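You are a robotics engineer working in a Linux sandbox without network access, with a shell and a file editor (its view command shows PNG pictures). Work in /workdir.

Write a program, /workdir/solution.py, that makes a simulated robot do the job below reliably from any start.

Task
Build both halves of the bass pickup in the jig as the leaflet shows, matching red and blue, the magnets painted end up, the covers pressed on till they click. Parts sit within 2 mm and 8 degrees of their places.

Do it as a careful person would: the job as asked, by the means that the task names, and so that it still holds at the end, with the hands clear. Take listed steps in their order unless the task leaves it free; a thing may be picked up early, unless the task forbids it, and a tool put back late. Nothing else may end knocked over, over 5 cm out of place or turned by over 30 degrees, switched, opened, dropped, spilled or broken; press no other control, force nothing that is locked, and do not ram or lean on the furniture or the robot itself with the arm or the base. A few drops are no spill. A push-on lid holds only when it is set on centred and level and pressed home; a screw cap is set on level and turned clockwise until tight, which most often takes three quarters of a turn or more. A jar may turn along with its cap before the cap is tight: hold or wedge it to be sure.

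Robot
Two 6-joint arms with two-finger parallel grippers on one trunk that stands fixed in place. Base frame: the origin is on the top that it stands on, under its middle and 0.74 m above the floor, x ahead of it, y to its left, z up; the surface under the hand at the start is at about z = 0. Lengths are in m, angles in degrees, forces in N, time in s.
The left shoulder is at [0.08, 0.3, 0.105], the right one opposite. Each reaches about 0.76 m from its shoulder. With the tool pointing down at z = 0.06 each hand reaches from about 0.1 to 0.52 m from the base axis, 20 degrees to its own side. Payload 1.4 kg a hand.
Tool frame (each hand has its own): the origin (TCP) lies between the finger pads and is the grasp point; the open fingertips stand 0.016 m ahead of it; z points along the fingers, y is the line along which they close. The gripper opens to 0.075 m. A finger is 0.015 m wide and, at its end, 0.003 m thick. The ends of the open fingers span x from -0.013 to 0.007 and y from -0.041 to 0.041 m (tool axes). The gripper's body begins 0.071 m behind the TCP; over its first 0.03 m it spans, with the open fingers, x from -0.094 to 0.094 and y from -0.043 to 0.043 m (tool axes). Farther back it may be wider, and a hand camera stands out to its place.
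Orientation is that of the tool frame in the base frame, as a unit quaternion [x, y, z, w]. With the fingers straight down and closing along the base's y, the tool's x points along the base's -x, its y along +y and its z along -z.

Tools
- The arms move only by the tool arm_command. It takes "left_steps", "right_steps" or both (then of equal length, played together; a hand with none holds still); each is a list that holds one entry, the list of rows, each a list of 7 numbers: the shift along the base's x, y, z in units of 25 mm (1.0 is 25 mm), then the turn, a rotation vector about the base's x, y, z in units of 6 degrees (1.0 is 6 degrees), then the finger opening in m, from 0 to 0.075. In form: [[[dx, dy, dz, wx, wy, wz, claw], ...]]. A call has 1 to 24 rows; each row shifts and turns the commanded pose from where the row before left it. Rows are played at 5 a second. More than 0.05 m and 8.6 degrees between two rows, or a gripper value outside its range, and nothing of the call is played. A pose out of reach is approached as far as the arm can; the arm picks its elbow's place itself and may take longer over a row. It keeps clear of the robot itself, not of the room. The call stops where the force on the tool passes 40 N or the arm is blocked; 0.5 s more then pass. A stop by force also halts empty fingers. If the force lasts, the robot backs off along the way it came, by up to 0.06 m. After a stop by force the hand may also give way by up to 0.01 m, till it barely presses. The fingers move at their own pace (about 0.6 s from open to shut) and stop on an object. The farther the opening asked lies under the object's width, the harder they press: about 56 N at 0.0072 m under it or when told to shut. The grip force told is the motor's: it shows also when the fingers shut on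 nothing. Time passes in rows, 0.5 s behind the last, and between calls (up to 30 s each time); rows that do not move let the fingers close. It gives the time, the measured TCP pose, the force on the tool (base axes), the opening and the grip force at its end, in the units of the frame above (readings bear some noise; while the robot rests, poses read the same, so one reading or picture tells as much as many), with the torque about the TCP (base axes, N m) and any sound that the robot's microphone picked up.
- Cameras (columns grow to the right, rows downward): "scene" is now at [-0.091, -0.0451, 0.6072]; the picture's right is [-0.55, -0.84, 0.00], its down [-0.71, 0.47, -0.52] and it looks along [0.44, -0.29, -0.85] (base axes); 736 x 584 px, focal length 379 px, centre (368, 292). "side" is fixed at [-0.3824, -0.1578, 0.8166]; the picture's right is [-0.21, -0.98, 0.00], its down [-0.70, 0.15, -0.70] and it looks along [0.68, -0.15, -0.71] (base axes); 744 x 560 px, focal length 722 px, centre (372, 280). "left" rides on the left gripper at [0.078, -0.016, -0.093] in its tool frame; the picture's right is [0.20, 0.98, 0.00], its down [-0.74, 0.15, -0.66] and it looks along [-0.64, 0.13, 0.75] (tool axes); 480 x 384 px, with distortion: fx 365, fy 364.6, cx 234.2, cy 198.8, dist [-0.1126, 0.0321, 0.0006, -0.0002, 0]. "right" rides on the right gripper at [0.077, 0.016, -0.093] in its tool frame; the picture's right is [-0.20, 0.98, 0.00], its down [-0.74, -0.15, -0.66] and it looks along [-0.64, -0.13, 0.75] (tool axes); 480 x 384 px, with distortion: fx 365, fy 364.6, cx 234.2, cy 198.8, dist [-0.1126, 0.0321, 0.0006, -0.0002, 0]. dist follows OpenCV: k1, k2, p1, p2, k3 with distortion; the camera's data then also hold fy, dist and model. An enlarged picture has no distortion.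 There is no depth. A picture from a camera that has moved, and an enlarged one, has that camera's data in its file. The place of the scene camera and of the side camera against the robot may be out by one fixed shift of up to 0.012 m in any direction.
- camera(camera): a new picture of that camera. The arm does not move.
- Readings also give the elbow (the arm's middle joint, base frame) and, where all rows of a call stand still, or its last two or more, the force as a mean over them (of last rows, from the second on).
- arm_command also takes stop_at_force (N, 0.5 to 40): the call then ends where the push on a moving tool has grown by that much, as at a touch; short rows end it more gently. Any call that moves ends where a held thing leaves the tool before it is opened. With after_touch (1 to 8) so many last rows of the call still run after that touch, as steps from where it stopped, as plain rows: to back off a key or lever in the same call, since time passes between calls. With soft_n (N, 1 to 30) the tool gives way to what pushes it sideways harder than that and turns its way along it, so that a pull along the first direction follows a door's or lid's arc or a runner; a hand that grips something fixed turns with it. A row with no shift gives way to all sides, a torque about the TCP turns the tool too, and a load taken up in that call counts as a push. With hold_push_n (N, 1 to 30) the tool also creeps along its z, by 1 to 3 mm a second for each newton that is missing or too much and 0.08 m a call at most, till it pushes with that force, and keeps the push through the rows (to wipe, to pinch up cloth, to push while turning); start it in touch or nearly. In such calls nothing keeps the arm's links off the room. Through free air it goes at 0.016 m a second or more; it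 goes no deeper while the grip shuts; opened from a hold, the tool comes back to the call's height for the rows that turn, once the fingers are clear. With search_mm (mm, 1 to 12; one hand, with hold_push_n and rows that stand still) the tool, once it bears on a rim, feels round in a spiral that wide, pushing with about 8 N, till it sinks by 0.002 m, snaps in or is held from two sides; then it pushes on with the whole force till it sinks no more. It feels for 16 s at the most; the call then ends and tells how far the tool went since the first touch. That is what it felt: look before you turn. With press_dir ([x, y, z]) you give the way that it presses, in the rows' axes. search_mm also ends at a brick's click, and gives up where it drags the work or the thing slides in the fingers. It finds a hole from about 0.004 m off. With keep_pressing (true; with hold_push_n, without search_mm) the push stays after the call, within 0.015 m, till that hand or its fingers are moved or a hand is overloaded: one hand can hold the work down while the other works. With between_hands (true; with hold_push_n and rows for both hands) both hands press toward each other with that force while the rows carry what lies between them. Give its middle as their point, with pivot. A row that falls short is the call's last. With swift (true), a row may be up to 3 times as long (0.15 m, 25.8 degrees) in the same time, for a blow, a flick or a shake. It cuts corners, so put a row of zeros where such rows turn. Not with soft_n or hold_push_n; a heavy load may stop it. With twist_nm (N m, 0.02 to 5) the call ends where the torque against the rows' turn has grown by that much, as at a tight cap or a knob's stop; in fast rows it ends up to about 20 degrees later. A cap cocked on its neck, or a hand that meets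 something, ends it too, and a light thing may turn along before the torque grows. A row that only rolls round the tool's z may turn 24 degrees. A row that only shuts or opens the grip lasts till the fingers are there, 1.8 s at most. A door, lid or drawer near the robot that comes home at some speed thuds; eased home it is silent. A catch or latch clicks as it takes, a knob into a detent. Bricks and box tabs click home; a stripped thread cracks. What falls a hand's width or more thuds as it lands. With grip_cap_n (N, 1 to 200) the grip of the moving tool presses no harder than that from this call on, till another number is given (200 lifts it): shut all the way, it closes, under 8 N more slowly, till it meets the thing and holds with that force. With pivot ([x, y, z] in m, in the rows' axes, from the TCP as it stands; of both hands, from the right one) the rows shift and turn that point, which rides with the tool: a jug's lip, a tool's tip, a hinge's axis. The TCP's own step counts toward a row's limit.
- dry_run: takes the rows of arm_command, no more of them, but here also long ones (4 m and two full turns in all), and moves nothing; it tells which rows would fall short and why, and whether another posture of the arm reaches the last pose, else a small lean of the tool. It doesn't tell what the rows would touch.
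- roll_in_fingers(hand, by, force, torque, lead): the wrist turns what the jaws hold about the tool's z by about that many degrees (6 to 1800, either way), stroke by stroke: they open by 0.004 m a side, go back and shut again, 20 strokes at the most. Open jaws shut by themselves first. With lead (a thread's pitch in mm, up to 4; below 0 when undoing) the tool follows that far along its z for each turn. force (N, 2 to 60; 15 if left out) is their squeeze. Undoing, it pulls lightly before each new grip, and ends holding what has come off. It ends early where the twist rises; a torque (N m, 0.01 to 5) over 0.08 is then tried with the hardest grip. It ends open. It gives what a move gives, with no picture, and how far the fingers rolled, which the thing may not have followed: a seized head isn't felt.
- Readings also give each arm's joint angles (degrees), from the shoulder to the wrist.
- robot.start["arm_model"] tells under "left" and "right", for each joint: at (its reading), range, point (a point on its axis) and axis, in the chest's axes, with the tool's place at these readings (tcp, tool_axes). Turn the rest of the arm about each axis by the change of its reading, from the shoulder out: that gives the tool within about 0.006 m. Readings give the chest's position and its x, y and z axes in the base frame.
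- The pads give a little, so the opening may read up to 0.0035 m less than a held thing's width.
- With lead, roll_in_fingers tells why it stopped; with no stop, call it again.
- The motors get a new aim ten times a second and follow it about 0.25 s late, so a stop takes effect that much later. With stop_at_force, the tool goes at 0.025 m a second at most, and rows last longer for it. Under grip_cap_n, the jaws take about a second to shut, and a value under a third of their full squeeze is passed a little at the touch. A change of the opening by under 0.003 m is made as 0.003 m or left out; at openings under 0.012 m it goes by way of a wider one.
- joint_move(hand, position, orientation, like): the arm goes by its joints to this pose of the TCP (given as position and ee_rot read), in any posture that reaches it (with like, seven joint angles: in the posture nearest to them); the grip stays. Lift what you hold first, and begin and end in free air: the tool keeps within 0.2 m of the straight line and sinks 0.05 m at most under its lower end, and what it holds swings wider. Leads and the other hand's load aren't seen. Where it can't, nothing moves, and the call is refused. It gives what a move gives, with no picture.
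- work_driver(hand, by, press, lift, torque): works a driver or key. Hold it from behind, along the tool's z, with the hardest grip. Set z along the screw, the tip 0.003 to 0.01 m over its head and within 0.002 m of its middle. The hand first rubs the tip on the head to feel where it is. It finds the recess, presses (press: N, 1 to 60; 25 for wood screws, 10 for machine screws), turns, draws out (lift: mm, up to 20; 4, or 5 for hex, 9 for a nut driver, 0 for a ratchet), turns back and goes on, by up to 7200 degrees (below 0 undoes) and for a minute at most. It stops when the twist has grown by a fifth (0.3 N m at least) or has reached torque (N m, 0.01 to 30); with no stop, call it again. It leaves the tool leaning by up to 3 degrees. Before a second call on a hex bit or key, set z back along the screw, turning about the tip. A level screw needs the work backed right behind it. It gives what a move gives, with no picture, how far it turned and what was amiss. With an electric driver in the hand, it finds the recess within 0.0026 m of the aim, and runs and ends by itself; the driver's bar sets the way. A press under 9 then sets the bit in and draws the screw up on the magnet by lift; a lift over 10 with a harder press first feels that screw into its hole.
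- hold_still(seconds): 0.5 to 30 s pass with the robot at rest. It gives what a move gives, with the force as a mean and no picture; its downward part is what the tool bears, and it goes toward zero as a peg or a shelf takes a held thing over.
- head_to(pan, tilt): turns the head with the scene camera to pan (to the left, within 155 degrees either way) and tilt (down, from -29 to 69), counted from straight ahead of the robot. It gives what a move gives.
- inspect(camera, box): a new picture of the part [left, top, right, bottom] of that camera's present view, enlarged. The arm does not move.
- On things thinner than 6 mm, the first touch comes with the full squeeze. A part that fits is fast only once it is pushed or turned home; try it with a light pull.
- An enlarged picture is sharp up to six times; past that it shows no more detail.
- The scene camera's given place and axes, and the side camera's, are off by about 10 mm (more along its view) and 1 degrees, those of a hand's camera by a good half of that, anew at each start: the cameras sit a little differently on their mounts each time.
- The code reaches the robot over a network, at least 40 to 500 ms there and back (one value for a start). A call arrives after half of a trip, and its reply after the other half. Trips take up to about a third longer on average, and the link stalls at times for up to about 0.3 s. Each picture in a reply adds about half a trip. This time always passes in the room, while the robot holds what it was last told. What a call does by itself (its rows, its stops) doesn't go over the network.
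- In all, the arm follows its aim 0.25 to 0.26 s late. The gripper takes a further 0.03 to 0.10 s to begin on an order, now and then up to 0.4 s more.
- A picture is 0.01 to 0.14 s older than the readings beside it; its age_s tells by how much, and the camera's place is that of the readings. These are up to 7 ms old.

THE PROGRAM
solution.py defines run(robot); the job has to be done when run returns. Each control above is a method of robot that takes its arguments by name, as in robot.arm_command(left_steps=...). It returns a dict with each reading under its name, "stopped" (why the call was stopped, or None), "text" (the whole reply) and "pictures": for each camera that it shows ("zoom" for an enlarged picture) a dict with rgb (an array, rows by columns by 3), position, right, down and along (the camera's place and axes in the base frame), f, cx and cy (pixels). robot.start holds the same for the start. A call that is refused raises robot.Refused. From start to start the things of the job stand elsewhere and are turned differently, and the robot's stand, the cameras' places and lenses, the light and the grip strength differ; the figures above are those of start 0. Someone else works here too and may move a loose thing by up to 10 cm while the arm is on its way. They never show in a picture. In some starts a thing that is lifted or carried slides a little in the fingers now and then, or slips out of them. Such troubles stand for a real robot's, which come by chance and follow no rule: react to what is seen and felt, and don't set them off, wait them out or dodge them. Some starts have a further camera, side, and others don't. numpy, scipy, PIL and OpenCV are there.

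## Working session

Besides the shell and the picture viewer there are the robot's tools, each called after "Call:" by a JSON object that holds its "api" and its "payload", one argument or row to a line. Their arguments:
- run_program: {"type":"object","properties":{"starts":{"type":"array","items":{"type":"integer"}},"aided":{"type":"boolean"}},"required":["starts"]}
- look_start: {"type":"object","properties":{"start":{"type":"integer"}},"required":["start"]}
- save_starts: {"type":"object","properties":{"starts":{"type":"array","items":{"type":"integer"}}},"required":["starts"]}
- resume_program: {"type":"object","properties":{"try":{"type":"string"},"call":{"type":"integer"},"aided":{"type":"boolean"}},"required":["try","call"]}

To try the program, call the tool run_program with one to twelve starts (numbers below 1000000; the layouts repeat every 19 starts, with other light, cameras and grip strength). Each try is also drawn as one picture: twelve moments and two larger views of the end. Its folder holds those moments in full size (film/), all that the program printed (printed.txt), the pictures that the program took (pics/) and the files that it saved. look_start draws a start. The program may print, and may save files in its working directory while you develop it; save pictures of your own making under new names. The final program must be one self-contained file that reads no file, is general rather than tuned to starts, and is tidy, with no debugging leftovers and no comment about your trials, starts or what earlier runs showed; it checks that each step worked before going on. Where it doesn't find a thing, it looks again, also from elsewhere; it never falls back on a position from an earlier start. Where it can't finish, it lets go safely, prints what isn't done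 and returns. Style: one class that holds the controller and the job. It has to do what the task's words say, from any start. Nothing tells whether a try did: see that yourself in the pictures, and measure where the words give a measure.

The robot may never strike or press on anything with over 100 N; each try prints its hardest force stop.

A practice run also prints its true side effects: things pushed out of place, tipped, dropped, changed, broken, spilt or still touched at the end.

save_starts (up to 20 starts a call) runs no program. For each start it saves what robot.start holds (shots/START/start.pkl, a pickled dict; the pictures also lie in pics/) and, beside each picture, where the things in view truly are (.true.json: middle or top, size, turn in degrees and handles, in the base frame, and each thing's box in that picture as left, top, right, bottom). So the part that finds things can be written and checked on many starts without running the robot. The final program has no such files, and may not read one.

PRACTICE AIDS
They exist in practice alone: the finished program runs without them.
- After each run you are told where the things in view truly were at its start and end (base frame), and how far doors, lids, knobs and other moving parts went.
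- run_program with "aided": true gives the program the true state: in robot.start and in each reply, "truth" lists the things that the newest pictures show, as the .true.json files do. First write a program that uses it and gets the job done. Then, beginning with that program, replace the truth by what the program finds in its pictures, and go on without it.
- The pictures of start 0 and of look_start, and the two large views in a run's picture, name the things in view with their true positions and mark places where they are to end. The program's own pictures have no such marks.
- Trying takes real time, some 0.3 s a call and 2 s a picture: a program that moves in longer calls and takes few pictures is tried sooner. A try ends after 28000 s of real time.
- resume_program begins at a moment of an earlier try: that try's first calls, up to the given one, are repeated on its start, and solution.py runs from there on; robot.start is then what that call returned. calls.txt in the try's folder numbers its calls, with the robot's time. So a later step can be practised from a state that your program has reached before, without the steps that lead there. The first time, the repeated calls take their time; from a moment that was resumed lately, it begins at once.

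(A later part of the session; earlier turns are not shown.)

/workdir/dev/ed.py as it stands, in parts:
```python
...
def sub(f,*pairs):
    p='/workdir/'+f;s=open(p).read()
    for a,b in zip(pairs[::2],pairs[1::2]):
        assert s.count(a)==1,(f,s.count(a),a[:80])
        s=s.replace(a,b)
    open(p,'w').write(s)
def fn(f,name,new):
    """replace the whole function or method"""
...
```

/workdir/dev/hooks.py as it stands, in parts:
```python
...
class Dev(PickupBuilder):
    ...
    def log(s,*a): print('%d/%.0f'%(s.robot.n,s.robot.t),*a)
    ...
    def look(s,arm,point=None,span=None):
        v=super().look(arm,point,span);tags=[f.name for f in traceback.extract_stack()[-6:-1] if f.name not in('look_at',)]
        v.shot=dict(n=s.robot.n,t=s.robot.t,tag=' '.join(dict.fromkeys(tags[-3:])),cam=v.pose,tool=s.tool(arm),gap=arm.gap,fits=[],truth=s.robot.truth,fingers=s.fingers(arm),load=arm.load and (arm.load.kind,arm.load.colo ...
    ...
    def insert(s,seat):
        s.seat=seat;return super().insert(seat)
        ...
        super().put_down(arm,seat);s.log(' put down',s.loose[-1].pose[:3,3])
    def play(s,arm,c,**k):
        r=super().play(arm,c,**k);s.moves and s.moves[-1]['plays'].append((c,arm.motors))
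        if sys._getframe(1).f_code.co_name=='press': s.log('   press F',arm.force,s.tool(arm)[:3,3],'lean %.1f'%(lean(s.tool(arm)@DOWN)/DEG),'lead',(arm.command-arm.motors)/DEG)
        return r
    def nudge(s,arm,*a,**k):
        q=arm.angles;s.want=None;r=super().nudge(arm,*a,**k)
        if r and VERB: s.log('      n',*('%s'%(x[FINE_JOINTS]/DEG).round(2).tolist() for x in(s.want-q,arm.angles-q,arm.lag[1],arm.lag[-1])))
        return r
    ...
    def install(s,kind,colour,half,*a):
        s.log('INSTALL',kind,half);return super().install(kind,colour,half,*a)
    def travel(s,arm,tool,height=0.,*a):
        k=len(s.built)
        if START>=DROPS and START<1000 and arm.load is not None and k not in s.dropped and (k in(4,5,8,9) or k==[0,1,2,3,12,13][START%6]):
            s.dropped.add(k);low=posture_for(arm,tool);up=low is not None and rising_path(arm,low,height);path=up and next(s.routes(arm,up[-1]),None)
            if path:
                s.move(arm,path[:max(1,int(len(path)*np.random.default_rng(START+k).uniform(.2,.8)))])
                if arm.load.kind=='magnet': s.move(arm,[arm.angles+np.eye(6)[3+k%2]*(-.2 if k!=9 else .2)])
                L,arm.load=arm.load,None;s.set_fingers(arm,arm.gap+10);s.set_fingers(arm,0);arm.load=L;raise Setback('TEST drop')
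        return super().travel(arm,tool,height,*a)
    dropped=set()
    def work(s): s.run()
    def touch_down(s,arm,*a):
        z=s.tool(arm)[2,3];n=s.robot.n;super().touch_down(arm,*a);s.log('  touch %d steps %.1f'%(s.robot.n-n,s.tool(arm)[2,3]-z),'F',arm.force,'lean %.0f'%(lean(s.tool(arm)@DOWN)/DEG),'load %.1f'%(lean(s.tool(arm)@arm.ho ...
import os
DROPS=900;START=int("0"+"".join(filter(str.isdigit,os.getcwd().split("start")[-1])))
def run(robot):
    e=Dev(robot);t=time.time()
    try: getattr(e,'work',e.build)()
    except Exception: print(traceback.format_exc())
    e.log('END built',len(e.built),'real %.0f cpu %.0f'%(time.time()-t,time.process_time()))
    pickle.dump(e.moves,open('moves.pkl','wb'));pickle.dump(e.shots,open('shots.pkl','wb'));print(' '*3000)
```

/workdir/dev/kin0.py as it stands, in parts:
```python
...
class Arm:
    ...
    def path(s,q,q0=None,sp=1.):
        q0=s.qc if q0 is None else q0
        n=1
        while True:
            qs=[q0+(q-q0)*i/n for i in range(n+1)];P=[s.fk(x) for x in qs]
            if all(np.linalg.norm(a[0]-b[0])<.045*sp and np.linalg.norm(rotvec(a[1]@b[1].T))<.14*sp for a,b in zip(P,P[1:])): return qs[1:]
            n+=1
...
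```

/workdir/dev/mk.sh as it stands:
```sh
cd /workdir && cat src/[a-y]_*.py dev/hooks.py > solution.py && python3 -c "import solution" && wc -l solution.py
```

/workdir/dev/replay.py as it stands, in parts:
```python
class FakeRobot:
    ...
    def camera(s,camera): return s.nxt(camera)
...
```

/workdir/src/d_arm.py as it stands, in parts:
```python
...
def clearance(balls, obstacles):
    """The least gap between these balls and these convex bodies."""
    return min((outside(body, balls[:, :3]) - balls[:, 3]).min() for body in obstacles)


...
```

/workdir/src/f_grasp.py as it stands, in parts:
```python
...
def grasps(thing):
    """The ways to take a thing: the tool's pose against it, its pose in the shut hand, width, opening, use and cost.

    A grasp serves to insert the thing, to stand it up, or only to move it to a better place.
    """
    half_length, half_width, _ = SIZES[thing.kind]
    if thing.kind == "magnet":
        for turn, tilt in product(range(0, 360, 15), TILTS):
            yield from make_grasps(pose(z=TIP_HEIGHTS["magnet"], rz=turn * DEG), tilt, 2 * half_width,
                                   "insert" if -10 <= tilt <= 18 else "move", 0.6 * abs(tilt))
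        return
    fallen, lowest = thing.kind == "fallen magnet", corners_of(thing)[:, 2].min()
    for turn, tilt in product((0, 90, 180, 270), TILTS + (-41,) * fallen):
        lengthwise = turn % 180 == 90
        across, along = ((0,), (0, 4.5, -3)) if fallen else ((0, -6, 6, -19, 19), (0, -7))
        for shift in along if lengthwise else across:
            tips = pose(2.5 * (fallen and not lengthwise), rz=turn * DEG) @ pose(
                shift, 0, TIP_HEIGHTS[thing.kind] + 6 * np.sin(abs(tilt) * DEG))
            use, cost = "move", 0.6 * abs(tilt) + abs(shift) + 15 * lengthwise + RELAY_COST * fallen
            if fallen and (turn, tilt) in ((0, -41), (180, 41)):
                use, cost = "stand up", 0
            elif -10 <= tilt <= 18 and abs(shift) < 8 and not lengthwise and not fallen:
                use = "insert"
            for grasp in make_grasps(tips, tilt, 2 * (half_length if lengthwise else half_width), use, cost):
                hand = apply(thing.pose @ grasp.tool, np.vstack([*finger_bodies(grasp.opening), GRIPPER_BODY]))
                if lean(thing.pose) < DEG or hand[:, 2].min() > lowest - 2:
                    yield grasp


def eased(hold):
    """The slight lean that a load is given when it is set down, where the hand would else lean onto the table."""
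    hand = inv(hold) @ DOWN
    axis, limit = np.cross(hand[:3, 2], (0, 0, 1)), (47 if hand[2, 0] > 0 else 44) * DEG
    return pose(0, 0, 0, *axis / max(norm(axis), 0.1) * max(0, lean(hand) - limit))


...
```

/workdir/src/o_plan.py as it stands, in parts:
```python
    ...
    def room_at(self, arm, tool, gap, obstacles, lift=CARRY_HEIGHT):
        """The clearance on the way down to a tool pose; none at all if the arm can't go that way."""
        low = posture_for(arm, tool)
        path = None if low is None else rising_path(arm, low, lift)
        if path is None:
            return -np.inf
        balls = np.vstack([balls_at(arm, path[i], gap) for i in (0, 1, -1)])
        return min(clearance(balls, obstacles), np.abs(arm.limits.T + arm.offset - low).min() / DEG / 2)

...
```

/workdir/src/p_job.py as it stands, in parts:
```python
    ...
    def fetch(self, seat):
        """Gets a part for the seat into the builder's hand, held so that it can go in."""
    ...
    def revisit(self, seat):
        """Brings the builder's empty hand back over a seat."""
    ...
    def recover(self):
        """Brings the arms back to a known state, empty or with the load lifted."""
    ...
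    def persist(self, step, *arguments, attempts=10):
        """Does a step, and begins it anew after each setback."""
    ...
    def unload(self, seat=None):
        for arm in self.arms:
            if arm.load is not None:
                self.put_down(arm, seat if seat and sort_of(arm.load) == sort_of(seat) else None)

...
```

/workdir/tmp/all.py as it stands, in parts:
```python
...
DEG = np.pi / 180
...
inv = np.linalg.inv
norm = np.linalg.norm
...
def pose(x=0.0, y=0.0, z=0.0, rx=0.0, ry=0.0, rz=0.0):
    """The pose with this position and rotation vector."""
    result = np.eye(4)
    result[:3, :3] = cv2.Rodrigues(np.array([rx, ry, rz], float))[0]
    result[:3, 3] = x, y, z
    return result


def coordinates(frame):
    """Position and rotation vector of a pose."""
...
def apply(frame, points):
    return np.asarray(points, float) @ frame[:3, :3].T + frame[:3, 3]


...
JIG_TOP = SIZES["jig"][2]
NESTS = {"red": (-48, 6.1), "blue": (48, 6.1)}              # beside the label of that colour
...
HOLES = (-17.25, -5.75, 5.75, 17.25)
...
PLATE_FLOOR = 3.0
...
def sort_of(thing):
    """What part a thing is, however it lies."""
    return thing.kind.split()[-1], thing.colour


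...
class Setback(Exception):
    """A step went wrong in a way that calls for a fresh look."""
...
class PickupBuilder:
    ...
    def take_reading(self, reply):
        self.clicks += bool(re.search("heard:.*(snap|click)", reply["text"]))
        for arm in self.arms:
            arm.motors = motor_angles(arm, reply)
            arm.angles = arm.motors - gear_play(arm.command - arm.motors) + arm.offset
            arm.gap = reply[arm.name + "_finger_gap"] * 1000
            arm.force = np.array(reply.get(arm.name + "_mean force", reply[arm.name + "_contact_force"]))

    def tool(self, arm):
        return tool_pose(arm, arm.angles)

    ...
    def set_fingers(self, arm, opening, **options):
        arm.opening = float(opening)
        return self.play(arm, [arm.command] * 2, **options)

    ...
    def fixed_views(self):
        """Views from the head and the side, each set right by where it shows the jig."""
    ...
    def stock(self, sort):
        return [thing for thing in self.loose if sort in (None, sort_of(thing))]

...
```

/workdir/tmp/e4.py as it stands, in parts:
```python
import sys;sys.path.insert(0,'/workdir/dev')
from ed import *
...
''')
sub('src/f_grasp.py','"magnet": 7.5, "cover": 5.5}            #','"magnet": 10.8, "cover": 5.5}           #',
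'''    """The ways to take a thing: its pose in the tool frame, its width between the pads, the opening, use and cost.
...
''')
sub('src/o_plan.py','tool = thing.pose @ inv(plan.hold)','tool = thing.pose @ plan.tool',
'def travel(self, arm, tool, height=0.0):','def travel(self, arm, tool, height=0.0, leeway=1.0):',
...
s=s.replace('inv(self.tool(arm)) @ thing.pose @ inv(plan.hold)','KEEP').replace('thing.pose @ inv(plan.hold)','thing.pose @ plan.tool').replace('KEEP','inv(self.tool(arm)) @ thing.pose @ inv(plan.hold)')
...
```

View /workdir/tmp/a.png

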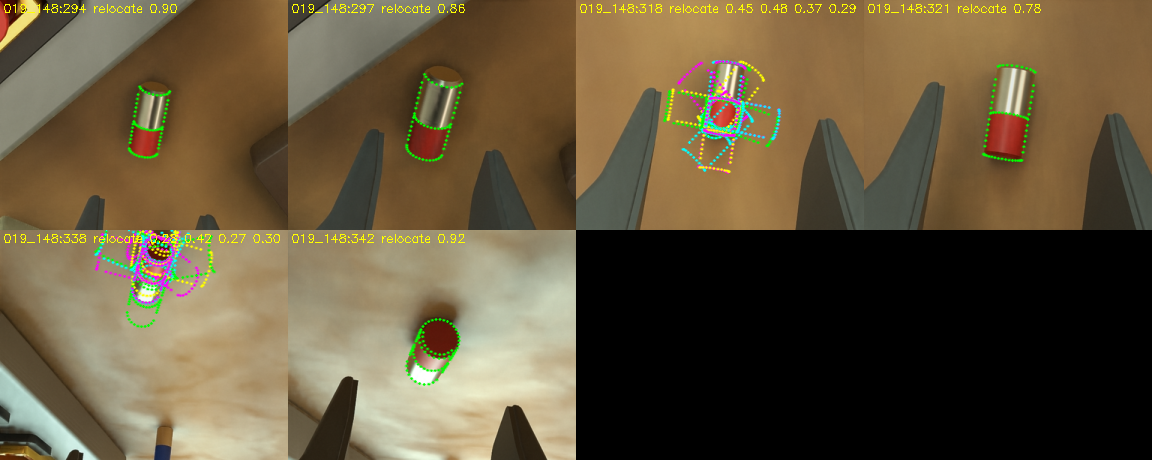

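```bash
cd /workdir; cat > tmp/e5.py <<'EOF'
import sys;sys.path.insert(0,'/workdir/dev')
from ed import *
sub('src/f_grasp.py','TILTS + (-41,) * fallen','TILTS + (-38,) * fallen','((0, -41), (180, 41))','((0, -38), (180, 41))','(47 if hand[2, 0] > 0 else 44)','(46 if hand[2, 0] > 0 else 42)')
sub('src/o_plan.py','''        return min(clearance(balls, obstacles), np.abs(arm.limits.T + arm.offset - low).min() / DEG / 2)''',
'''        under_camera = apply(tool @ arm.mount, (0, 0, -9))[2] - 22
        return min(clearance(balls, obstacles), under_camera, np.abs(arm.limits.T + arm.offset - low).min() / DEG / 2)''')
fn('dev/hooks.py','travel','''
    def travel(s,arm,tool,height=0.,*a):
        k=len(s.built)
        if START>=DROPS and START<1000 and arm.load is not None and k not in s.dropped and (k in(4+START%4,8+START//4%4) or k==[0,1,2,3,12,13][START%6]):
            s.dropped.add(k);s.drop=RNG.uniform(.25,1)
        return super().travel(arm,tool,height,*a)
    drop=None
    def plans(s,thing,seat,arms):
        force=800<=START<900 and thing.kind!='magnet' and len(arms)==2 and len(s.built)<4 and not s.shunned
        for p in super().plans(thing,seat,arms):
            c=coordinates(p.tool@p.hold)
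            if not force: yield p
            elif (abs(c[5])>.1 if (START+len(s.built))%3 else abs(c[5])<.1 and norm(c[:2])>1): s.log(' SKEW',c*U);yield p
''')
sub('dev/hooks.py','''    def play(s,arm,c,**k):
''','''    def play(s,arm,c,**k):
        if s.drop:
            rows=s.rows(arm,c);i=min(int(s.drop*(len(rows)-3)),21);s.drop=None;rows=rows[:i+3]
            for r,_ in rows[i:]: r[6]=(arm.gap+9)/1000
            r=s.robot.arm_command(**{arm.name+'_steps':[[r for r,_ in rows]]});arm.command=rows[-1][1];s.take_reading(r)
            L,arm.load=arm.load,None;s.set_fingers(arm,0);arm.load=L;raise Setback('TEST drop row %d at %s'%(i,(inv(s.jig)@s.tool(arm))[:3,3]))
''','DROPS=900;','RNG=np.random.default_rng();DROPS=900;',
'''    def work(s): s.run()
''','''    def work(s):
        if not 800<=START<900: return s.run()
        s.persist(s.prepare)
        plates = {half: s.install("plate", None, half, None, pose(*NESTS[half], JIG_TOP)) for half in NESTS}
        coils = {half: s.install("coil", half, half, plates[half], pose(z=PLATE_FLOOR)) for half in NESTS};arm=s.builder;rec=[]
        for half in NESTS:
            for x in HOLES:
                seat=SimpleNamespace(kind='magnet',colour=half,half=half,base=coils[half],offset=pose(x),visited=False,clicks=0)
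                def step():
                    s.unload(seat);s.outdated=False
                    if not s.stock(sort_of(seat)): return
                    s.fetch(seat);s.drop=RNG.uniform(.6,1)
                    try: s.insert(seat)
                    except Setback as e: s.log(e)
                    s.recover();s.revisit(seat);s.look(arm);s.look(arm,apply(s.jig,(*NESTS[half],28)),120)
                s.persist(step)
                s.note=lambda *a:None
        pickle.dump((s.jig,s.built,s.loose,s.leaflet),open('state.pkl','wb'))
        next(s.fixed_views());s.robot.camera(camera='scene');pickle.dump(s.robot.truth,open('truth.pkl','wb'))
''')
EOF
python3 tmp/e5.py; sh dev/mk.sh
```

```text
1828 solution.py
```

Call:
{"api": "run_program", "payload": {
  "starts": [800,801,803,804,805,806,814,815,816,145],
  "aided": true
}}

```text
start 800: the program ran to its end; ended at 631 s after 447 calls; force stops 0; side effects: none; picture: runs/022_start800/film.png
truly, at the start (base frame, m): base plate middle [0.236, -0.354, 0.004], turned 60.0 degrees; red coil middle [0.41, -0.23, 0.007], turned -46.0 degrees; red magnet middle [0.105, -0.032, 0.009], turned -127.0 degrees; red magnet middle [0.191, 0.045, 0.009], turned -122.0 degrees; red magnet middle [0.221, -0.13, 0.009], turned -176.0 degrees; red magnet middle [0.335, -0.098, 0.009], turned 123.0 degrees; base plate middle [0.363, -0.434, 0.004], turned 86.0 degrees; blue coil middle [0.523, -0.532, 0.007], turned -123.0 degrees; blue magnet middle [0.397, -0.271, 0.009], turned -13.0 degrees; blue magnet middle [0.421, -0.363, 0.015], turned -22.0 degrees; blue magnet middle [0.547, -0.423, 0.009], turned 99.0 degrees; blue magnet middle [0.597, -0.485, 0.009], turned -87.0 degrees; pickup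 cover middle [0.171, -0.069, 0.006], turned -3.0 degrees; pickup cover middle [0.483, -0.286, 0.006], turned 32.0 degrees; pickup leaflet middle [0.477, -0.042, 0.133], turned -45.0 degrees; magnet holder middle [0.436, -0.369, 0.006], turned -22.0 degrees
truly, at the end (base frame, m): base plate middle [0.253, -0.202, 0.022], turned -45.0 degrees; red coil middle [0.253, -0.202, 0.028], turned 135.0 degrees; red magnet middle [0.258, -0.153, 0.022], turned -43.0 degrees; red magnet middle [0.244, -0.323, 0.004], turned -69.0 degrees; red magnet middle [0.205, -0.247, 0.004], turned -119.0 degrees; red magnet middle [0.288, -0.135, 0.004], turned 136.0 degrees; base plate middle [0.321, -0.27, 0.022], turned 135.0 degrees; blue coil middle [0.321, -0.27, 0.028], turned 135.0 degrees; blue magnet middle [0.211, -0.333, 0.004], turned -126.0 degrees; blue magnet middle [0.324, -0.282, 0.039], turned 169.0 degrees; blue magnet middle [0.419, -0.231, 0.004], turned -80.0 degrees; blue magnet middle [0.361, -0.332, 0.004], turned -134.0 degrees; pickup cover middle [0.171, -0.069, 0.006], turned -3.0 degrees; pickup cover middle [0.483, -0.286, 0.006], turned 32.0 degrees; magnet holder middle [0.436, -0.369, 0.006], turned -22.0 degrees; magnet holder middle [0.104, -0.115, 0.006], turned -45.0 degrees

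start 801: the program ran to its end; ended at 625 s after 465 calls; force stops 0; side effects: none; picture: runs/022_start801/film.png
truly, at the start (base frame, m): base plate middle [0.396, -0.047, 0.004], turned 120.0 degrees; red coil middle [0.151, -0.162, 0.007], turned -30.0 degrees; red magnet middle [0.283, 0.073, 0.009], turned -166.0 degrees; red magnet middle [0.154, -0.04, 0.015], turned -42.0 degrees; red magnet middle [0.231, -0.031, 0.009], turned -52.0 degrees; red magnet middle [0.321, -0.025, 0.009], turned -50.0 degrees; base plate middle [0.616, -0.362, 0.004], turned 106.0 degrees; blue coil middle [0.51, -0.195, 0.007], turned 25.0 degrees; blue magnet middle [0.447, -0.129, 0.009], turned 136.0 degrees; blue magnet middle [0.463, -0.243, 0.009], turned -10.0 degrees; blue magnet middle [0.415, -0.419, 0.009], turned 86.0 degrees; blue magnet middle [0.485, -0.287, 0.009], turned 149.0 degrees; pickup cover middle [0.249, -0.219, 0.006], turned 82.0 degrees; pickup cover middle [0.296, -0.295, 0.006], turned -22.0 degrees; magnet holder middle [0.479, -0.349, 0.006], turned -45.0 degrees; pickup leaflet middle [0.629, -0.033, 0.133], turned -53.0 degrees
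truly, at the end (base frame, m): base plate middle [0.323, -0.132, 0.022], turned 135.0 degrees; red coil middle [0.323, -0.131, 0.028], turned 135.0 degrees; red magnet middle [0.315, -0.11, 0.044], turned -61.0 degrees; red magnet middle [0.313, -0.123, 0.039], turned -158.0 degrees; red magnet middle [0.257, -0.064, 0.004], turned 40.0 degrees; red magnet middle [0.256, -0.174, 0.004], turned -45.0 degrees; base plate middle [0.392, -0.199, 0.022], turned 135.0 degrees; blue coil middle [0.392, -0.199, 0.028], turned -45.0 degrees; blue magnet middle [0.354, -0.149, 0.032], turned -149.0 degrees; blue magnet middle [0.383, -0.187, 0.039], turned 56.0 degrees; blue magnet middle [0.409, -0.218, 0.044], turned 45.0 degrees; blue magnet middle [0.441, -0.251, 0.004], turned -82.0 degrees; pickup cover middle [0.249, -0.219, 0.006], turned 82.0 degrees; pickup cover middle [0.296, -0.295, 0.006], turned -22.0 degrees; magnet holder middle [0.479, -0.349, 0.006], turned -45.0 degrees; magnet holder middle [0.166, -0.052, 0.006], turned -42.0 degrees

start 803: the program ran to its end; ended at 687 s after 361 calls; force stops 0; side effects: none; picture: runs/022_start803/film.png
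truly, at the start (base frame, m): base plate middle [0.307, -0.011, 0.004], turned 131.0 degrees; red coil middle [0.273, 0.243, 0.007], turned 87.0 degrees; red magnet middle [0.431, 0.386, 0.009], turned -127.0 degrees; red magnet middle [0.509, 0.249, 0.009], turned -152.0 degrees; red magnet middle [0.463, 0.221, 0.009], turned -73.0 degrees; red magnet middle [0.255, 0.059, 0.009], turned 151.0 degrees; base plate middle [0.214, 0.176, 0.004], turned 2.0 degrees; blue coil middle [0.102, 0.114, 0.007], turned 78.0 degrees; blue magnet middle [0.26, 0.019, 0.009], turned -21.0 degrees; blue magnet middle [0.162, -0.05, 0.015], turned -119.0 degrees; blue magnet middle [0.146, -0.08, 0.015], turned -119.0 degrees; pickup cover middle [0.433, 0.116, 0.006], turned -177.0 degrees; pickup cover middle [0.24, -0.129, 0.006], turned -58.0 degrees; magnet holder middle [0.45, 0.32, 0.006], turned -135.0 degrees; magnet holder middle [0.154, -0.065, 0.006], turned -119.0 degrees; pickup leaflet middle [0.556, -0.011, 0.133], turned -126.0 degrees
truly, at the end (base frame, m): base plate middle [0.296, 0.103, 0.022], turned -135.0 degrees; red coil middle [0.363, 0.171, 0.028], turned 45.0 degrees; red magnet middle [0.347, 0.157, 0.039], turned -67.0 degrees; red magnet middle [0.522, 0.178, 0.004], turned 29.0 degrees; red magnet middle [0.377, 0.19, 0.039], turned 158.0 degrees; red magnet middle [0.276, 0.134, 0.022], turned -116.0 degrees; base plate middle [0.363, 0.171, 0.022], turned 45.0 degrees; blue coil middle [0.296, 0.104, 0.028], turned -135.0 degrees; blue magnet middle [0.345, 0.034, 0.004], turned -101.0 degrees; blue magnet middle [0.228, 0.062, 0.004], turned 81.0 degrees; blue magnet middle [0.255, 0.056, 0.004], turned -121.0 degrees; blue magnet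 middle [0.29, -0.024, 0.004], turned 26.0 degrees; pickup cover middle [0.433, 0.115, 0.006], turned -178.0 degrees; pickup cover middle [0.24, -0.129, 0.006], turned -58.0 degrees; magnet holder middle [0.45, 0.32, 0.006], turned -135.0 degrees; magnet holder middle [0.154, -0.064, 0.006], turned -119.0 degrees

start 804: the program ran to its end; ended at 616 s after 447 calls; force stops 0; side effects: none; picture: runs/022_start804/film.png
truly, at the start (base frame, m): base plate middle [0.485, -0.165, 0.004], turned 163.0 degrees; red coil middle [0.431, -0.058, 0.007], turned 53.0 degrees; red magnet middle [0.178, 0.023, 0.009], turned -16.0 degrees; red magnet middle [0.157, -0.109, 0.015], turned -16.0 degrees; red magnet middle [0.273, -0.005, 0.009], turned 160.0 degrees; base plate middle [0.56, -0.404, 0.004], turned 132.0 degrees; blue coil middle [0.449, -0.298, 0.007], turned 145.0 degrees; blue magnet middle [0.3, -0.244, 0.009], turned 10.0 degrees; blue magnet middle [0.316, -0.374, 0.015], turned -43.0 degrees; blue magnet middle [0.486, -0.368, 0.009], turned -156.0 degrees; blue magnet middle [0.463, -0.498, 0.009], turned 66.0 degrees; pickup cover middle [0.383, -0.006, 0.006], turned -34.0 degrees; pickup cover middle [0.584, -0.26, 0.006], turned -58.0 degrees; magnet holder middle [0.328, -0.385, 0.006], turned -43.0 degrees; magnet holder middle [0.141, -0.105, 0.006], turned -16.0 degrees; pickup leaflet middle [0.561, 0.066, 0.133], turned -45.0 degrees
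truly, at the end (base frame, m): base plate middle [0.323, -0.131, 0.022], turned 135.0 degrees; red coil middle [0.323, -0.131, 0.028], turned -45.0 degrees; red magnet middle [0.359, -0.171, 0.024], turned -149.0 degrees; red magnet middle [0.237, -0.089, 0.004], turned -121.0 degrees; red magnet middle [0.319, -0.091, 0.022], turned 45.0 degrees; base plate middle [0.391, -0.2, 0.022], turned 135.0 degrees; blue coil middle [0.391, -0.199, 0.028], turned 135.0 degrees; blue magnet middle [0.31, -0.25, 0.004], turned -45.0 degrees; blue magnet middle [0.385, -0.202, 0.044], turned -84.0 degrees; blue magnet middle [0.404, -0.212, 0.03], turned 150.0 degrees; blue magnet middle [0.481, -0.308, 0.004], turned 28.0 degrees; pickup cover middle [0.383, -0.006, 0.006], turned -34.0 degrees; pickup cover middle [0.584, -0.26, 0.006], turned -58.0 degrees; magnet holder middle [0.328, -0.385, 0.006], turned -43.0 degrees; magnet holder middle [0.141, -0.105, 0.006], turned -16.0 degrees

start 805: the program ran to its end; ended at 737 s after 409 calls; force stops 0; side effects: none; picture: runs/022_start805/film.png
truly, at the start (base frame, m): base plate middle [0.235, 0.176, 0.004], turned -132.0 degrees; red coil middle [0.379, -0.005, 0.007], turned 15.0 degrees; red magnet middle [0.094, 0.094, 0.009], turned -2.0 degrees; red magnet middle [0.146, -0.028, 0.015], turned -32.0 degrees; red magnet middle [0.175, -0.046, 0.015], turned -32.0 degrees; red magnet middle [0.417, -0.061, 0.009], turned -169.0 degrees; base plate middle [0.478, -0.095, 0.004], turned -19.0 degrees; blue coil middle [0.248, -0.26, 0.007], turned -140.0 degrees; blue magnet middle [0.384, -0.273, 0.009], turned 31.0 degrees; blue magnet middle [0.434, -0.354, 0.015], turned -57.0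 degrees; blue magnet middle [0.627, -0.335, 0.009], turned 15.0 degrees; blue magnet middle [0.61, -0.402, 0.009], turned -133.0 degrees; pickup cover middle [0.22, -0.189, 0.006], turned -122.0 degrees; pickup cover middle [0.562, -0.19, 0.006], turned 169.0 degrees; magnet holder middle [0.443, -0.368, 0.006], turned -57.0 degrees; pickup leaflet middle [0.559, 0.079, 0.133], turned -49.0 degrees
truly, at the end (base frame, m): base plate middle [0.392, -0.199, 0.022], turned 135.0 degrees; red coil middle [0.324, -0.131, 0.028], turned -45.0 degrees; red magnet middle [0.338, -0.147, 0.039], turned -4.0 degrees; red magnet middle [0.287, -0.069, 0.009], turned -16.0 degrees; red magnet middle [0.123, -0.246, 0.004], turned -133.0 degrees; red magnet middle [0.315, -0.108, 0.044], turned -59.0 degrees; base plate middle [0.324, -0.131, 0.022], turned -45.0 degrees; blue coil middle [0.391, -0.199, 0.028], turned 135.0 degrees; blue magnet middle [0.274, -0.288, 0.004], turned 44.0 degrees; blue magnet middle [0.318, -0.366, 0.004], turned -127.0 degrees; pickup cover middle [0.22, -0.189, 0.006], turned -122.0 degrees; pickup cover middle [0.562, -0.19, 0.006], turned 169.0 degrees; magnet holder middle [0.444, -0.369, 0.006], turned -58.0 degrees

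start 806: the simulator could not run this start; take another

start 814: the program ran to its end; ended at 556 s after 306 calls; force stops 0; side effects: none; picture: runs/022_start814/film.png
truly, at the start (base frame, m): base plate middle [0.316, 0.138, 0.004], turned -165.0 degrees; red coil middle [0.25, -0.301, 0.007], turned -31.0 degrees; red magnet middle [0.173, 0.021, 0.009], turned -121.0 degrees; red magnet middle [0.154, -0.042, 0.015], turned -49.0 degrees; red magnet middle [0.258, -0.05, 0.009], turned 27.0 degrees; red magnet middle [0.364, -0.08, 0.009], turned 93.0 degrees; base plate middle [0.735, -0.313, 0.004], turned -12.0 degrees; blue coil middle [0.517, -0.258, 0.007], turned 54.0 degrees; blue magnet middle [0.568, -0.213, 0.009], turned -178.0 degrees; blue magnet middle [0.489, -0.406, 0.015], turned -37.0 degrees; blue magnet middle [0.662, -0.219, 0.009], turned 58.0 degrees; pickup cover middle [0.426, -0.034, 0.006], turned 5.0 degrees; pickup cover middle [0.338, -0.367, 0.006], turned -97.0 degrees; magnet holder middle [0.476, -0.396, 0.006], turned -37.0 degrees; magnet holder middle [0.165, -0.055, 0.006], turned -49.0 degrees; pickup leaflet middle [0.601, 0.018, 0.133], turned -46.0 degrees
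truly, at the end (base frame, m): base plate middle [0.324, -0.131, 0.022], turned 135.0 degrees; red coil middle [0.25, -0.301, 0.007], turned -31.0 degrees; red magnet middle [0.173, 0.021, 0.009], turned -121.0 degrees; red magnet middle [0.154, -0.042, 0.015], turned -49.0 degrees; red magnet middle [0.258, -0.05, 0.009], turned 27.0 degrees; red magnet middle [0.364, -0.08, 0.009], turned 93.0 degrees; base plate middle [0.735, -0.313, 0.004], turned -12.0 degrees; blue coil middle [0.517, -0.258, 0.007], turned 54.0 degrees; blue magnet middle [0.301, -0.215, 0.009], turned -149.0 degrees; blue magnet middle [0.568, -0.213, 0.009], turned -178.0 degrees; blue magnet middle [0.489, -0.406, 0.015], turned -37.0 degrees; blue magnet middle [0.662, -0.219, 0.009], turned 58.0 degrees; pickup cover middle [0.426, -0.034, 0.006], turned 5.0 degrees; pickup cover middle [0.338, -0.367, 0.006], turned -97.0 degrees; pickup leaflet middle [0.601, 0.018, 0.133], turned -46.0 degrees; magnet holder middle [0.165, -0.055, 0.006], turned -49.0 degrees

start 815: the program ran to its end; ended at 625 s after 350 calls; force stops 0; side effects: none; picture: runs/022_start815/film.png
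truly, at the start (base frame, m): base plate middle [0.543, 0.326, 0.004], turned 32.0 degrees; red coil middle [0.379, 0.39, 0.007], turned -39.0 degrees; red magnet middle [0.564, 0.417, 0.009], turned -55.0 degrees; red magnet middle [0.568, 0.271, 0.009], turned -75.0 degrees; red magnet middle [0.505, 0.124, 0.009], turned 54.0 degrees; red magnet middle [0.419, 0.13, 0.009], turned 101.0 degrees; base plate middle [0.164, -0.089, 0.004], turned -94.0 degrees; blue coil middle [0.082, 0.08, 0.007], turned 166.0 degrees; blue magnet middle [0.221, 0.055, 0.009], turned -37.0 degrees; blue magnet middle [0.164, 0.19, 0.015], turned -129.0 degrees; blue magnet middle [0.142, 0.164, 0.015], turned -129.0 degrees; blue magnet middle [0.04, -0.102, 0.009], turned 64.0 degrees; pickup cover middle [0.497, 0.182, 0.006], turned -147.0 degrees; pickup cover middle [0.37, 0.012, 0.006], turned -110.0 degrees; magnet holder middle [0.45, 0.32, 0.006], turned -135.0 degrees; pickup leaflet middle [0.509, -0.094, 0.133], turned -129.0 degrees
truly, at the end (base frame, m): base plate middle [0.363, 0.171, 0.022], turned 45.0 degrees; red coil middle [0.363, 0.171, 0.028], turned 45.0 degrees; red magnet middle [0.417, 0.205, 0.004], turned 148.0 degrees; red magnet middle [0.359, 0.213, 0.022], turned 26.0 degrees; red magnet middle [0.447, 0.134, 0.004], turned 38.0 degrees; red magnet middle [0.404, 0.117, 0.004], turned -24.0 degrees; base plate middle [0.295, 0.103, 0.022], turned 45.0 degrees; blue coil middle [0.295, 0.103, 0.028], turned -135.0 degrees; blue magnet middle [0.307, 0.116, 0.03], turned 0.0 degrees; blue magnet middle [0.338, 0.003, 0.004], turned -84.0 degrees; blue magnet middle [0.225, 0.136, 0.004], turned 172.0 degrees; blue magnet middle [0.236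, 0.067, 0.004], turned 89.0 degrees; pickup cover middle [0.497, 0.182, 0.006], turned -147.0 degrees; pickup cover middle [0.37, 0.012, 0.006], turned -109.0 degrees; magnet holder middle [0.152, 0.177, 0.006], turned -128.0 degrees; magnet holder middle [0.45, 0.32, 0.006], turned -135.0 degrees

start 816: the program ran to its end; ended at 717 s after 448 calls; force stops 0; side effects: none; picture: runs/022_start816/film.png
truly, at the start (base frame, m): base plate middle [0.194, -0.205, 0.004], turned 112.0 degrees; red coil middle [0.346, -0.264, 0.007], turned 152.0 degrees; red magnet middle [0.103, 0.007, 0.009], turned -139.0 degrees; red magnet middle [0.194, 0.013, 0.015], turned -33.0 degrees; red magnet middle [0.222, -0.006, 0.015], turned -33.0 degrees; red magnet middle [0.272, -0.072, 0.009], turned -106.0 degrees; base plate middle [0.523, -0.166, 0.004], turned 31.0 degrees; blue coil middle [0.616, -0.261, 0.007], turned -57.0 degrees; blue magnet middle [0.446, -0.226, 0.009], turned -162.0 degrees; blue magnet middle [0.446, -0.404, 0.015], turned -23.0 degrees; blue magnet middle [0.72, -0.285, 0.009], turned -98.0 degrees; blue magnet middle [0.601, -0.306, 0.009], turned -24.0 degrees; pickup cover middle [0.455, -0.104, 0.006], turned 113.0 degrees; pickup cover middle [0.357, -0.013, 0.006], turned -16.0 degrees; magnet holder middle [0.462, -0.411, 0.006], turned -23.0 degrees; magnet holder middle [0.208, 0.004, 0.006], turned -33.0 degrees
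truly, at the end (base frame, m): base plate middle [0.323, -0.131, 0.022], turned -45.0 degrees; red coil middle [0.323, -0.131, 0.028], turned 135.0 degrees; red magnet middle [0.262, -0.05, 0.004], turned 142.0 degrees; red magnet middle [0.289, -0.054, 0.004], turned 161.0 degrees; red magnet middle [0.324, -0.128, 0.039], turned -113.0 degrees; red magnet middle [0.39, -0.071, 0.004], turned -137.0 degrees; base plate middle [0.391, -0.199, 0.022], turned -45.0 degrees; blue coil middle [0.391, -0.199, 0.028], turned -45.0 degrees; blue magnet middle [0.346, -0.213, 0.022], turned 150.0 degrees; pickup cover middle [0.455, -0.104, 0.006], turned 113.0 degrees; pickup cover middle [0.357, -0.013, 0.006], turned -16.0 degrees; magnet holder middle [0.462, -0.411, 0.006], turned -23.0 degrees

start 145: the program ran to its end; ended at 974 s after 641 calls; force stops 0; side effects: none; picture: runs/022_start145/film.png
truly, at the start (base frame, m): base plate middle [0.532, 0.334, 0.004], turned 148.0 degrees; red coil middle [0.55, 0.195, 0.007], turned -25.0 degrees; red magnet middle [0.491, 0.45, 0.009], turned 128.0 degrees; red magnet middle [0.338, 0.39, 0.015], turned -133.0 degrees; red magnet middle [0.417, 0.275, 0.009], turned 45.0 degrees; red magnet middle [0.477, 0.185, 0.009], turned 147.0 degrees; base plate middle [0.063, 0.125, 0.004], turned -98.0 degrees; blue coil middle [0.039, -0.132, 0.007], turned 106.0 degrees; blue magnet middle [0.342, 0.058, 0.009], turned 131.0 degrees; blue magnet middle [0.201, 0.012, 0.015], turned -170.0 degrees; blue magnet middle [0.085, -0.022, 0.009], turned 150.0 degrees; blue magnet middle [0.096, 0.041, 0.009], turned -81.0 degrees; pickup cover middle [0.394, 0.014, 0.006], turned 134.0 degrees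; pickup cover middle [0.295, -0.038, 0.006], turned 128.0 degrees; magnet holder middle [0.326, 0.378, 0.006], turned -133.0 degrees; magnet holder middle [0.185, 0.009, 0.006], turned -170.0 degrees
truly, at the end (base frame, m): base plate middle [0.363, 0.172, 0.022], turned -135.0 degrees; red coil middle [0.363, 0.172, 0.028], turned 45.0 degrees; red magnet middle [0.351, 0.16, 0.03], turned -1.0 degrees; red magnet middle [0.359, 0.168, 0.03], turned 90.0 degrees; red magnet middle [0.375, 0.184, 0.03], turned -90.0 degrees; red magnet middle [0.367, 0.176, 0.03], turned -162.0 degrees; base plate middle [0.296, 0.104, 0.022], turned 45.0 degrees; blue coil middle [0.295, 0.104, 0.028], turned -135.0 degrees; blue magnet middle [0.308, 0.116, 0.03], turned 180.0 degrees; blue magnet middle [0.299, 0.108, 0.03], turned -118.0 degrees; blue magnet middle [0.283, 0.092, 0.03], turned 16.0 degrees; blue magnet middle [0.291, 0.1, 0.03], turned -38.0 degrees; pickup cover middle [0.363, 0.172, 0.032], turned -135.0 degrees; pickup cover middle [0.296, 0.104, 0.032], turned -135.0 degrees; magnet holder middle [0.326, 0.378, 0.006], turned -133.0 degrees
```

```bash
cd /workdir && ls && wc -l src/* dev/hooks.py && ls runs | tail -30 && cat dev/lg.sh dev/ev.sh
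```

```text
dev
exp
pics
runs
shots
solution.py
src
src_017
src_018
start0
tmp
  102 src/a_geometry.py
  160 src/b_edges.py
  155 src/c_models.py
  200 src/d_arm.py
  199 src/e_spot.py
   74 src/f_grasp.py
  153 src/m_motion.py
  200 src/n_look.py
  141 src/o_plan.py
  295 src/p_job.py
    4 src/z_run.py
  149 dev/hooks.py
 1832 total
018_start115
018_start123
018_start127
018_start129
018_start931
018_start933
018_start936
019_start133
019_start135
019_start136
019_start137
019_start140
019_start143
019_start144
019_start145
019_start147
019_start148
020_start145
020_start147
021_start144
021_start145
022_start145
022_start800
022_start801
022_start803
022_start804
022_start805
022_start814
022_start815
022_start816
# usage: lg.sh run_start [from to] ; without range: only events
f=/workdir/runs/$(echo $1 | sed 's/_/_start/')/printed.txt
if [ -z "$2" ]; then grep -E 'Setback|Error|Failure|END|TEXT|not done|Not done' $f | cut -c1-${W:-130} | uniq -c | sed 's/^ *//'
else awk -F/ -v a=$2 -v b=$3 '/^[0-9]+\//{n=$1} n>=a && n<=b && $0!~/^ *$/' $f | sed 's/  */ /g;s/\[ /[/g' | cut -c1-${W:-150}; fi
# condensed log without measurements
sh /workdir/dev/lg.sh $1 $2 $3 | grep -v -E '^[0-9/]* (off|m|hold|press|cal) ' | sed 's/^[0-9/]* DRY \([a-z]*\).*(row [0-9]*: \([^;]*\);.*/DRY \1/;s/ open [0-9]*//;s/ q \[.*//;s/\. / /g;s/\.\]/]/g' | uniq -c | sed 's/^ *1 //;s/^ *//'
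```

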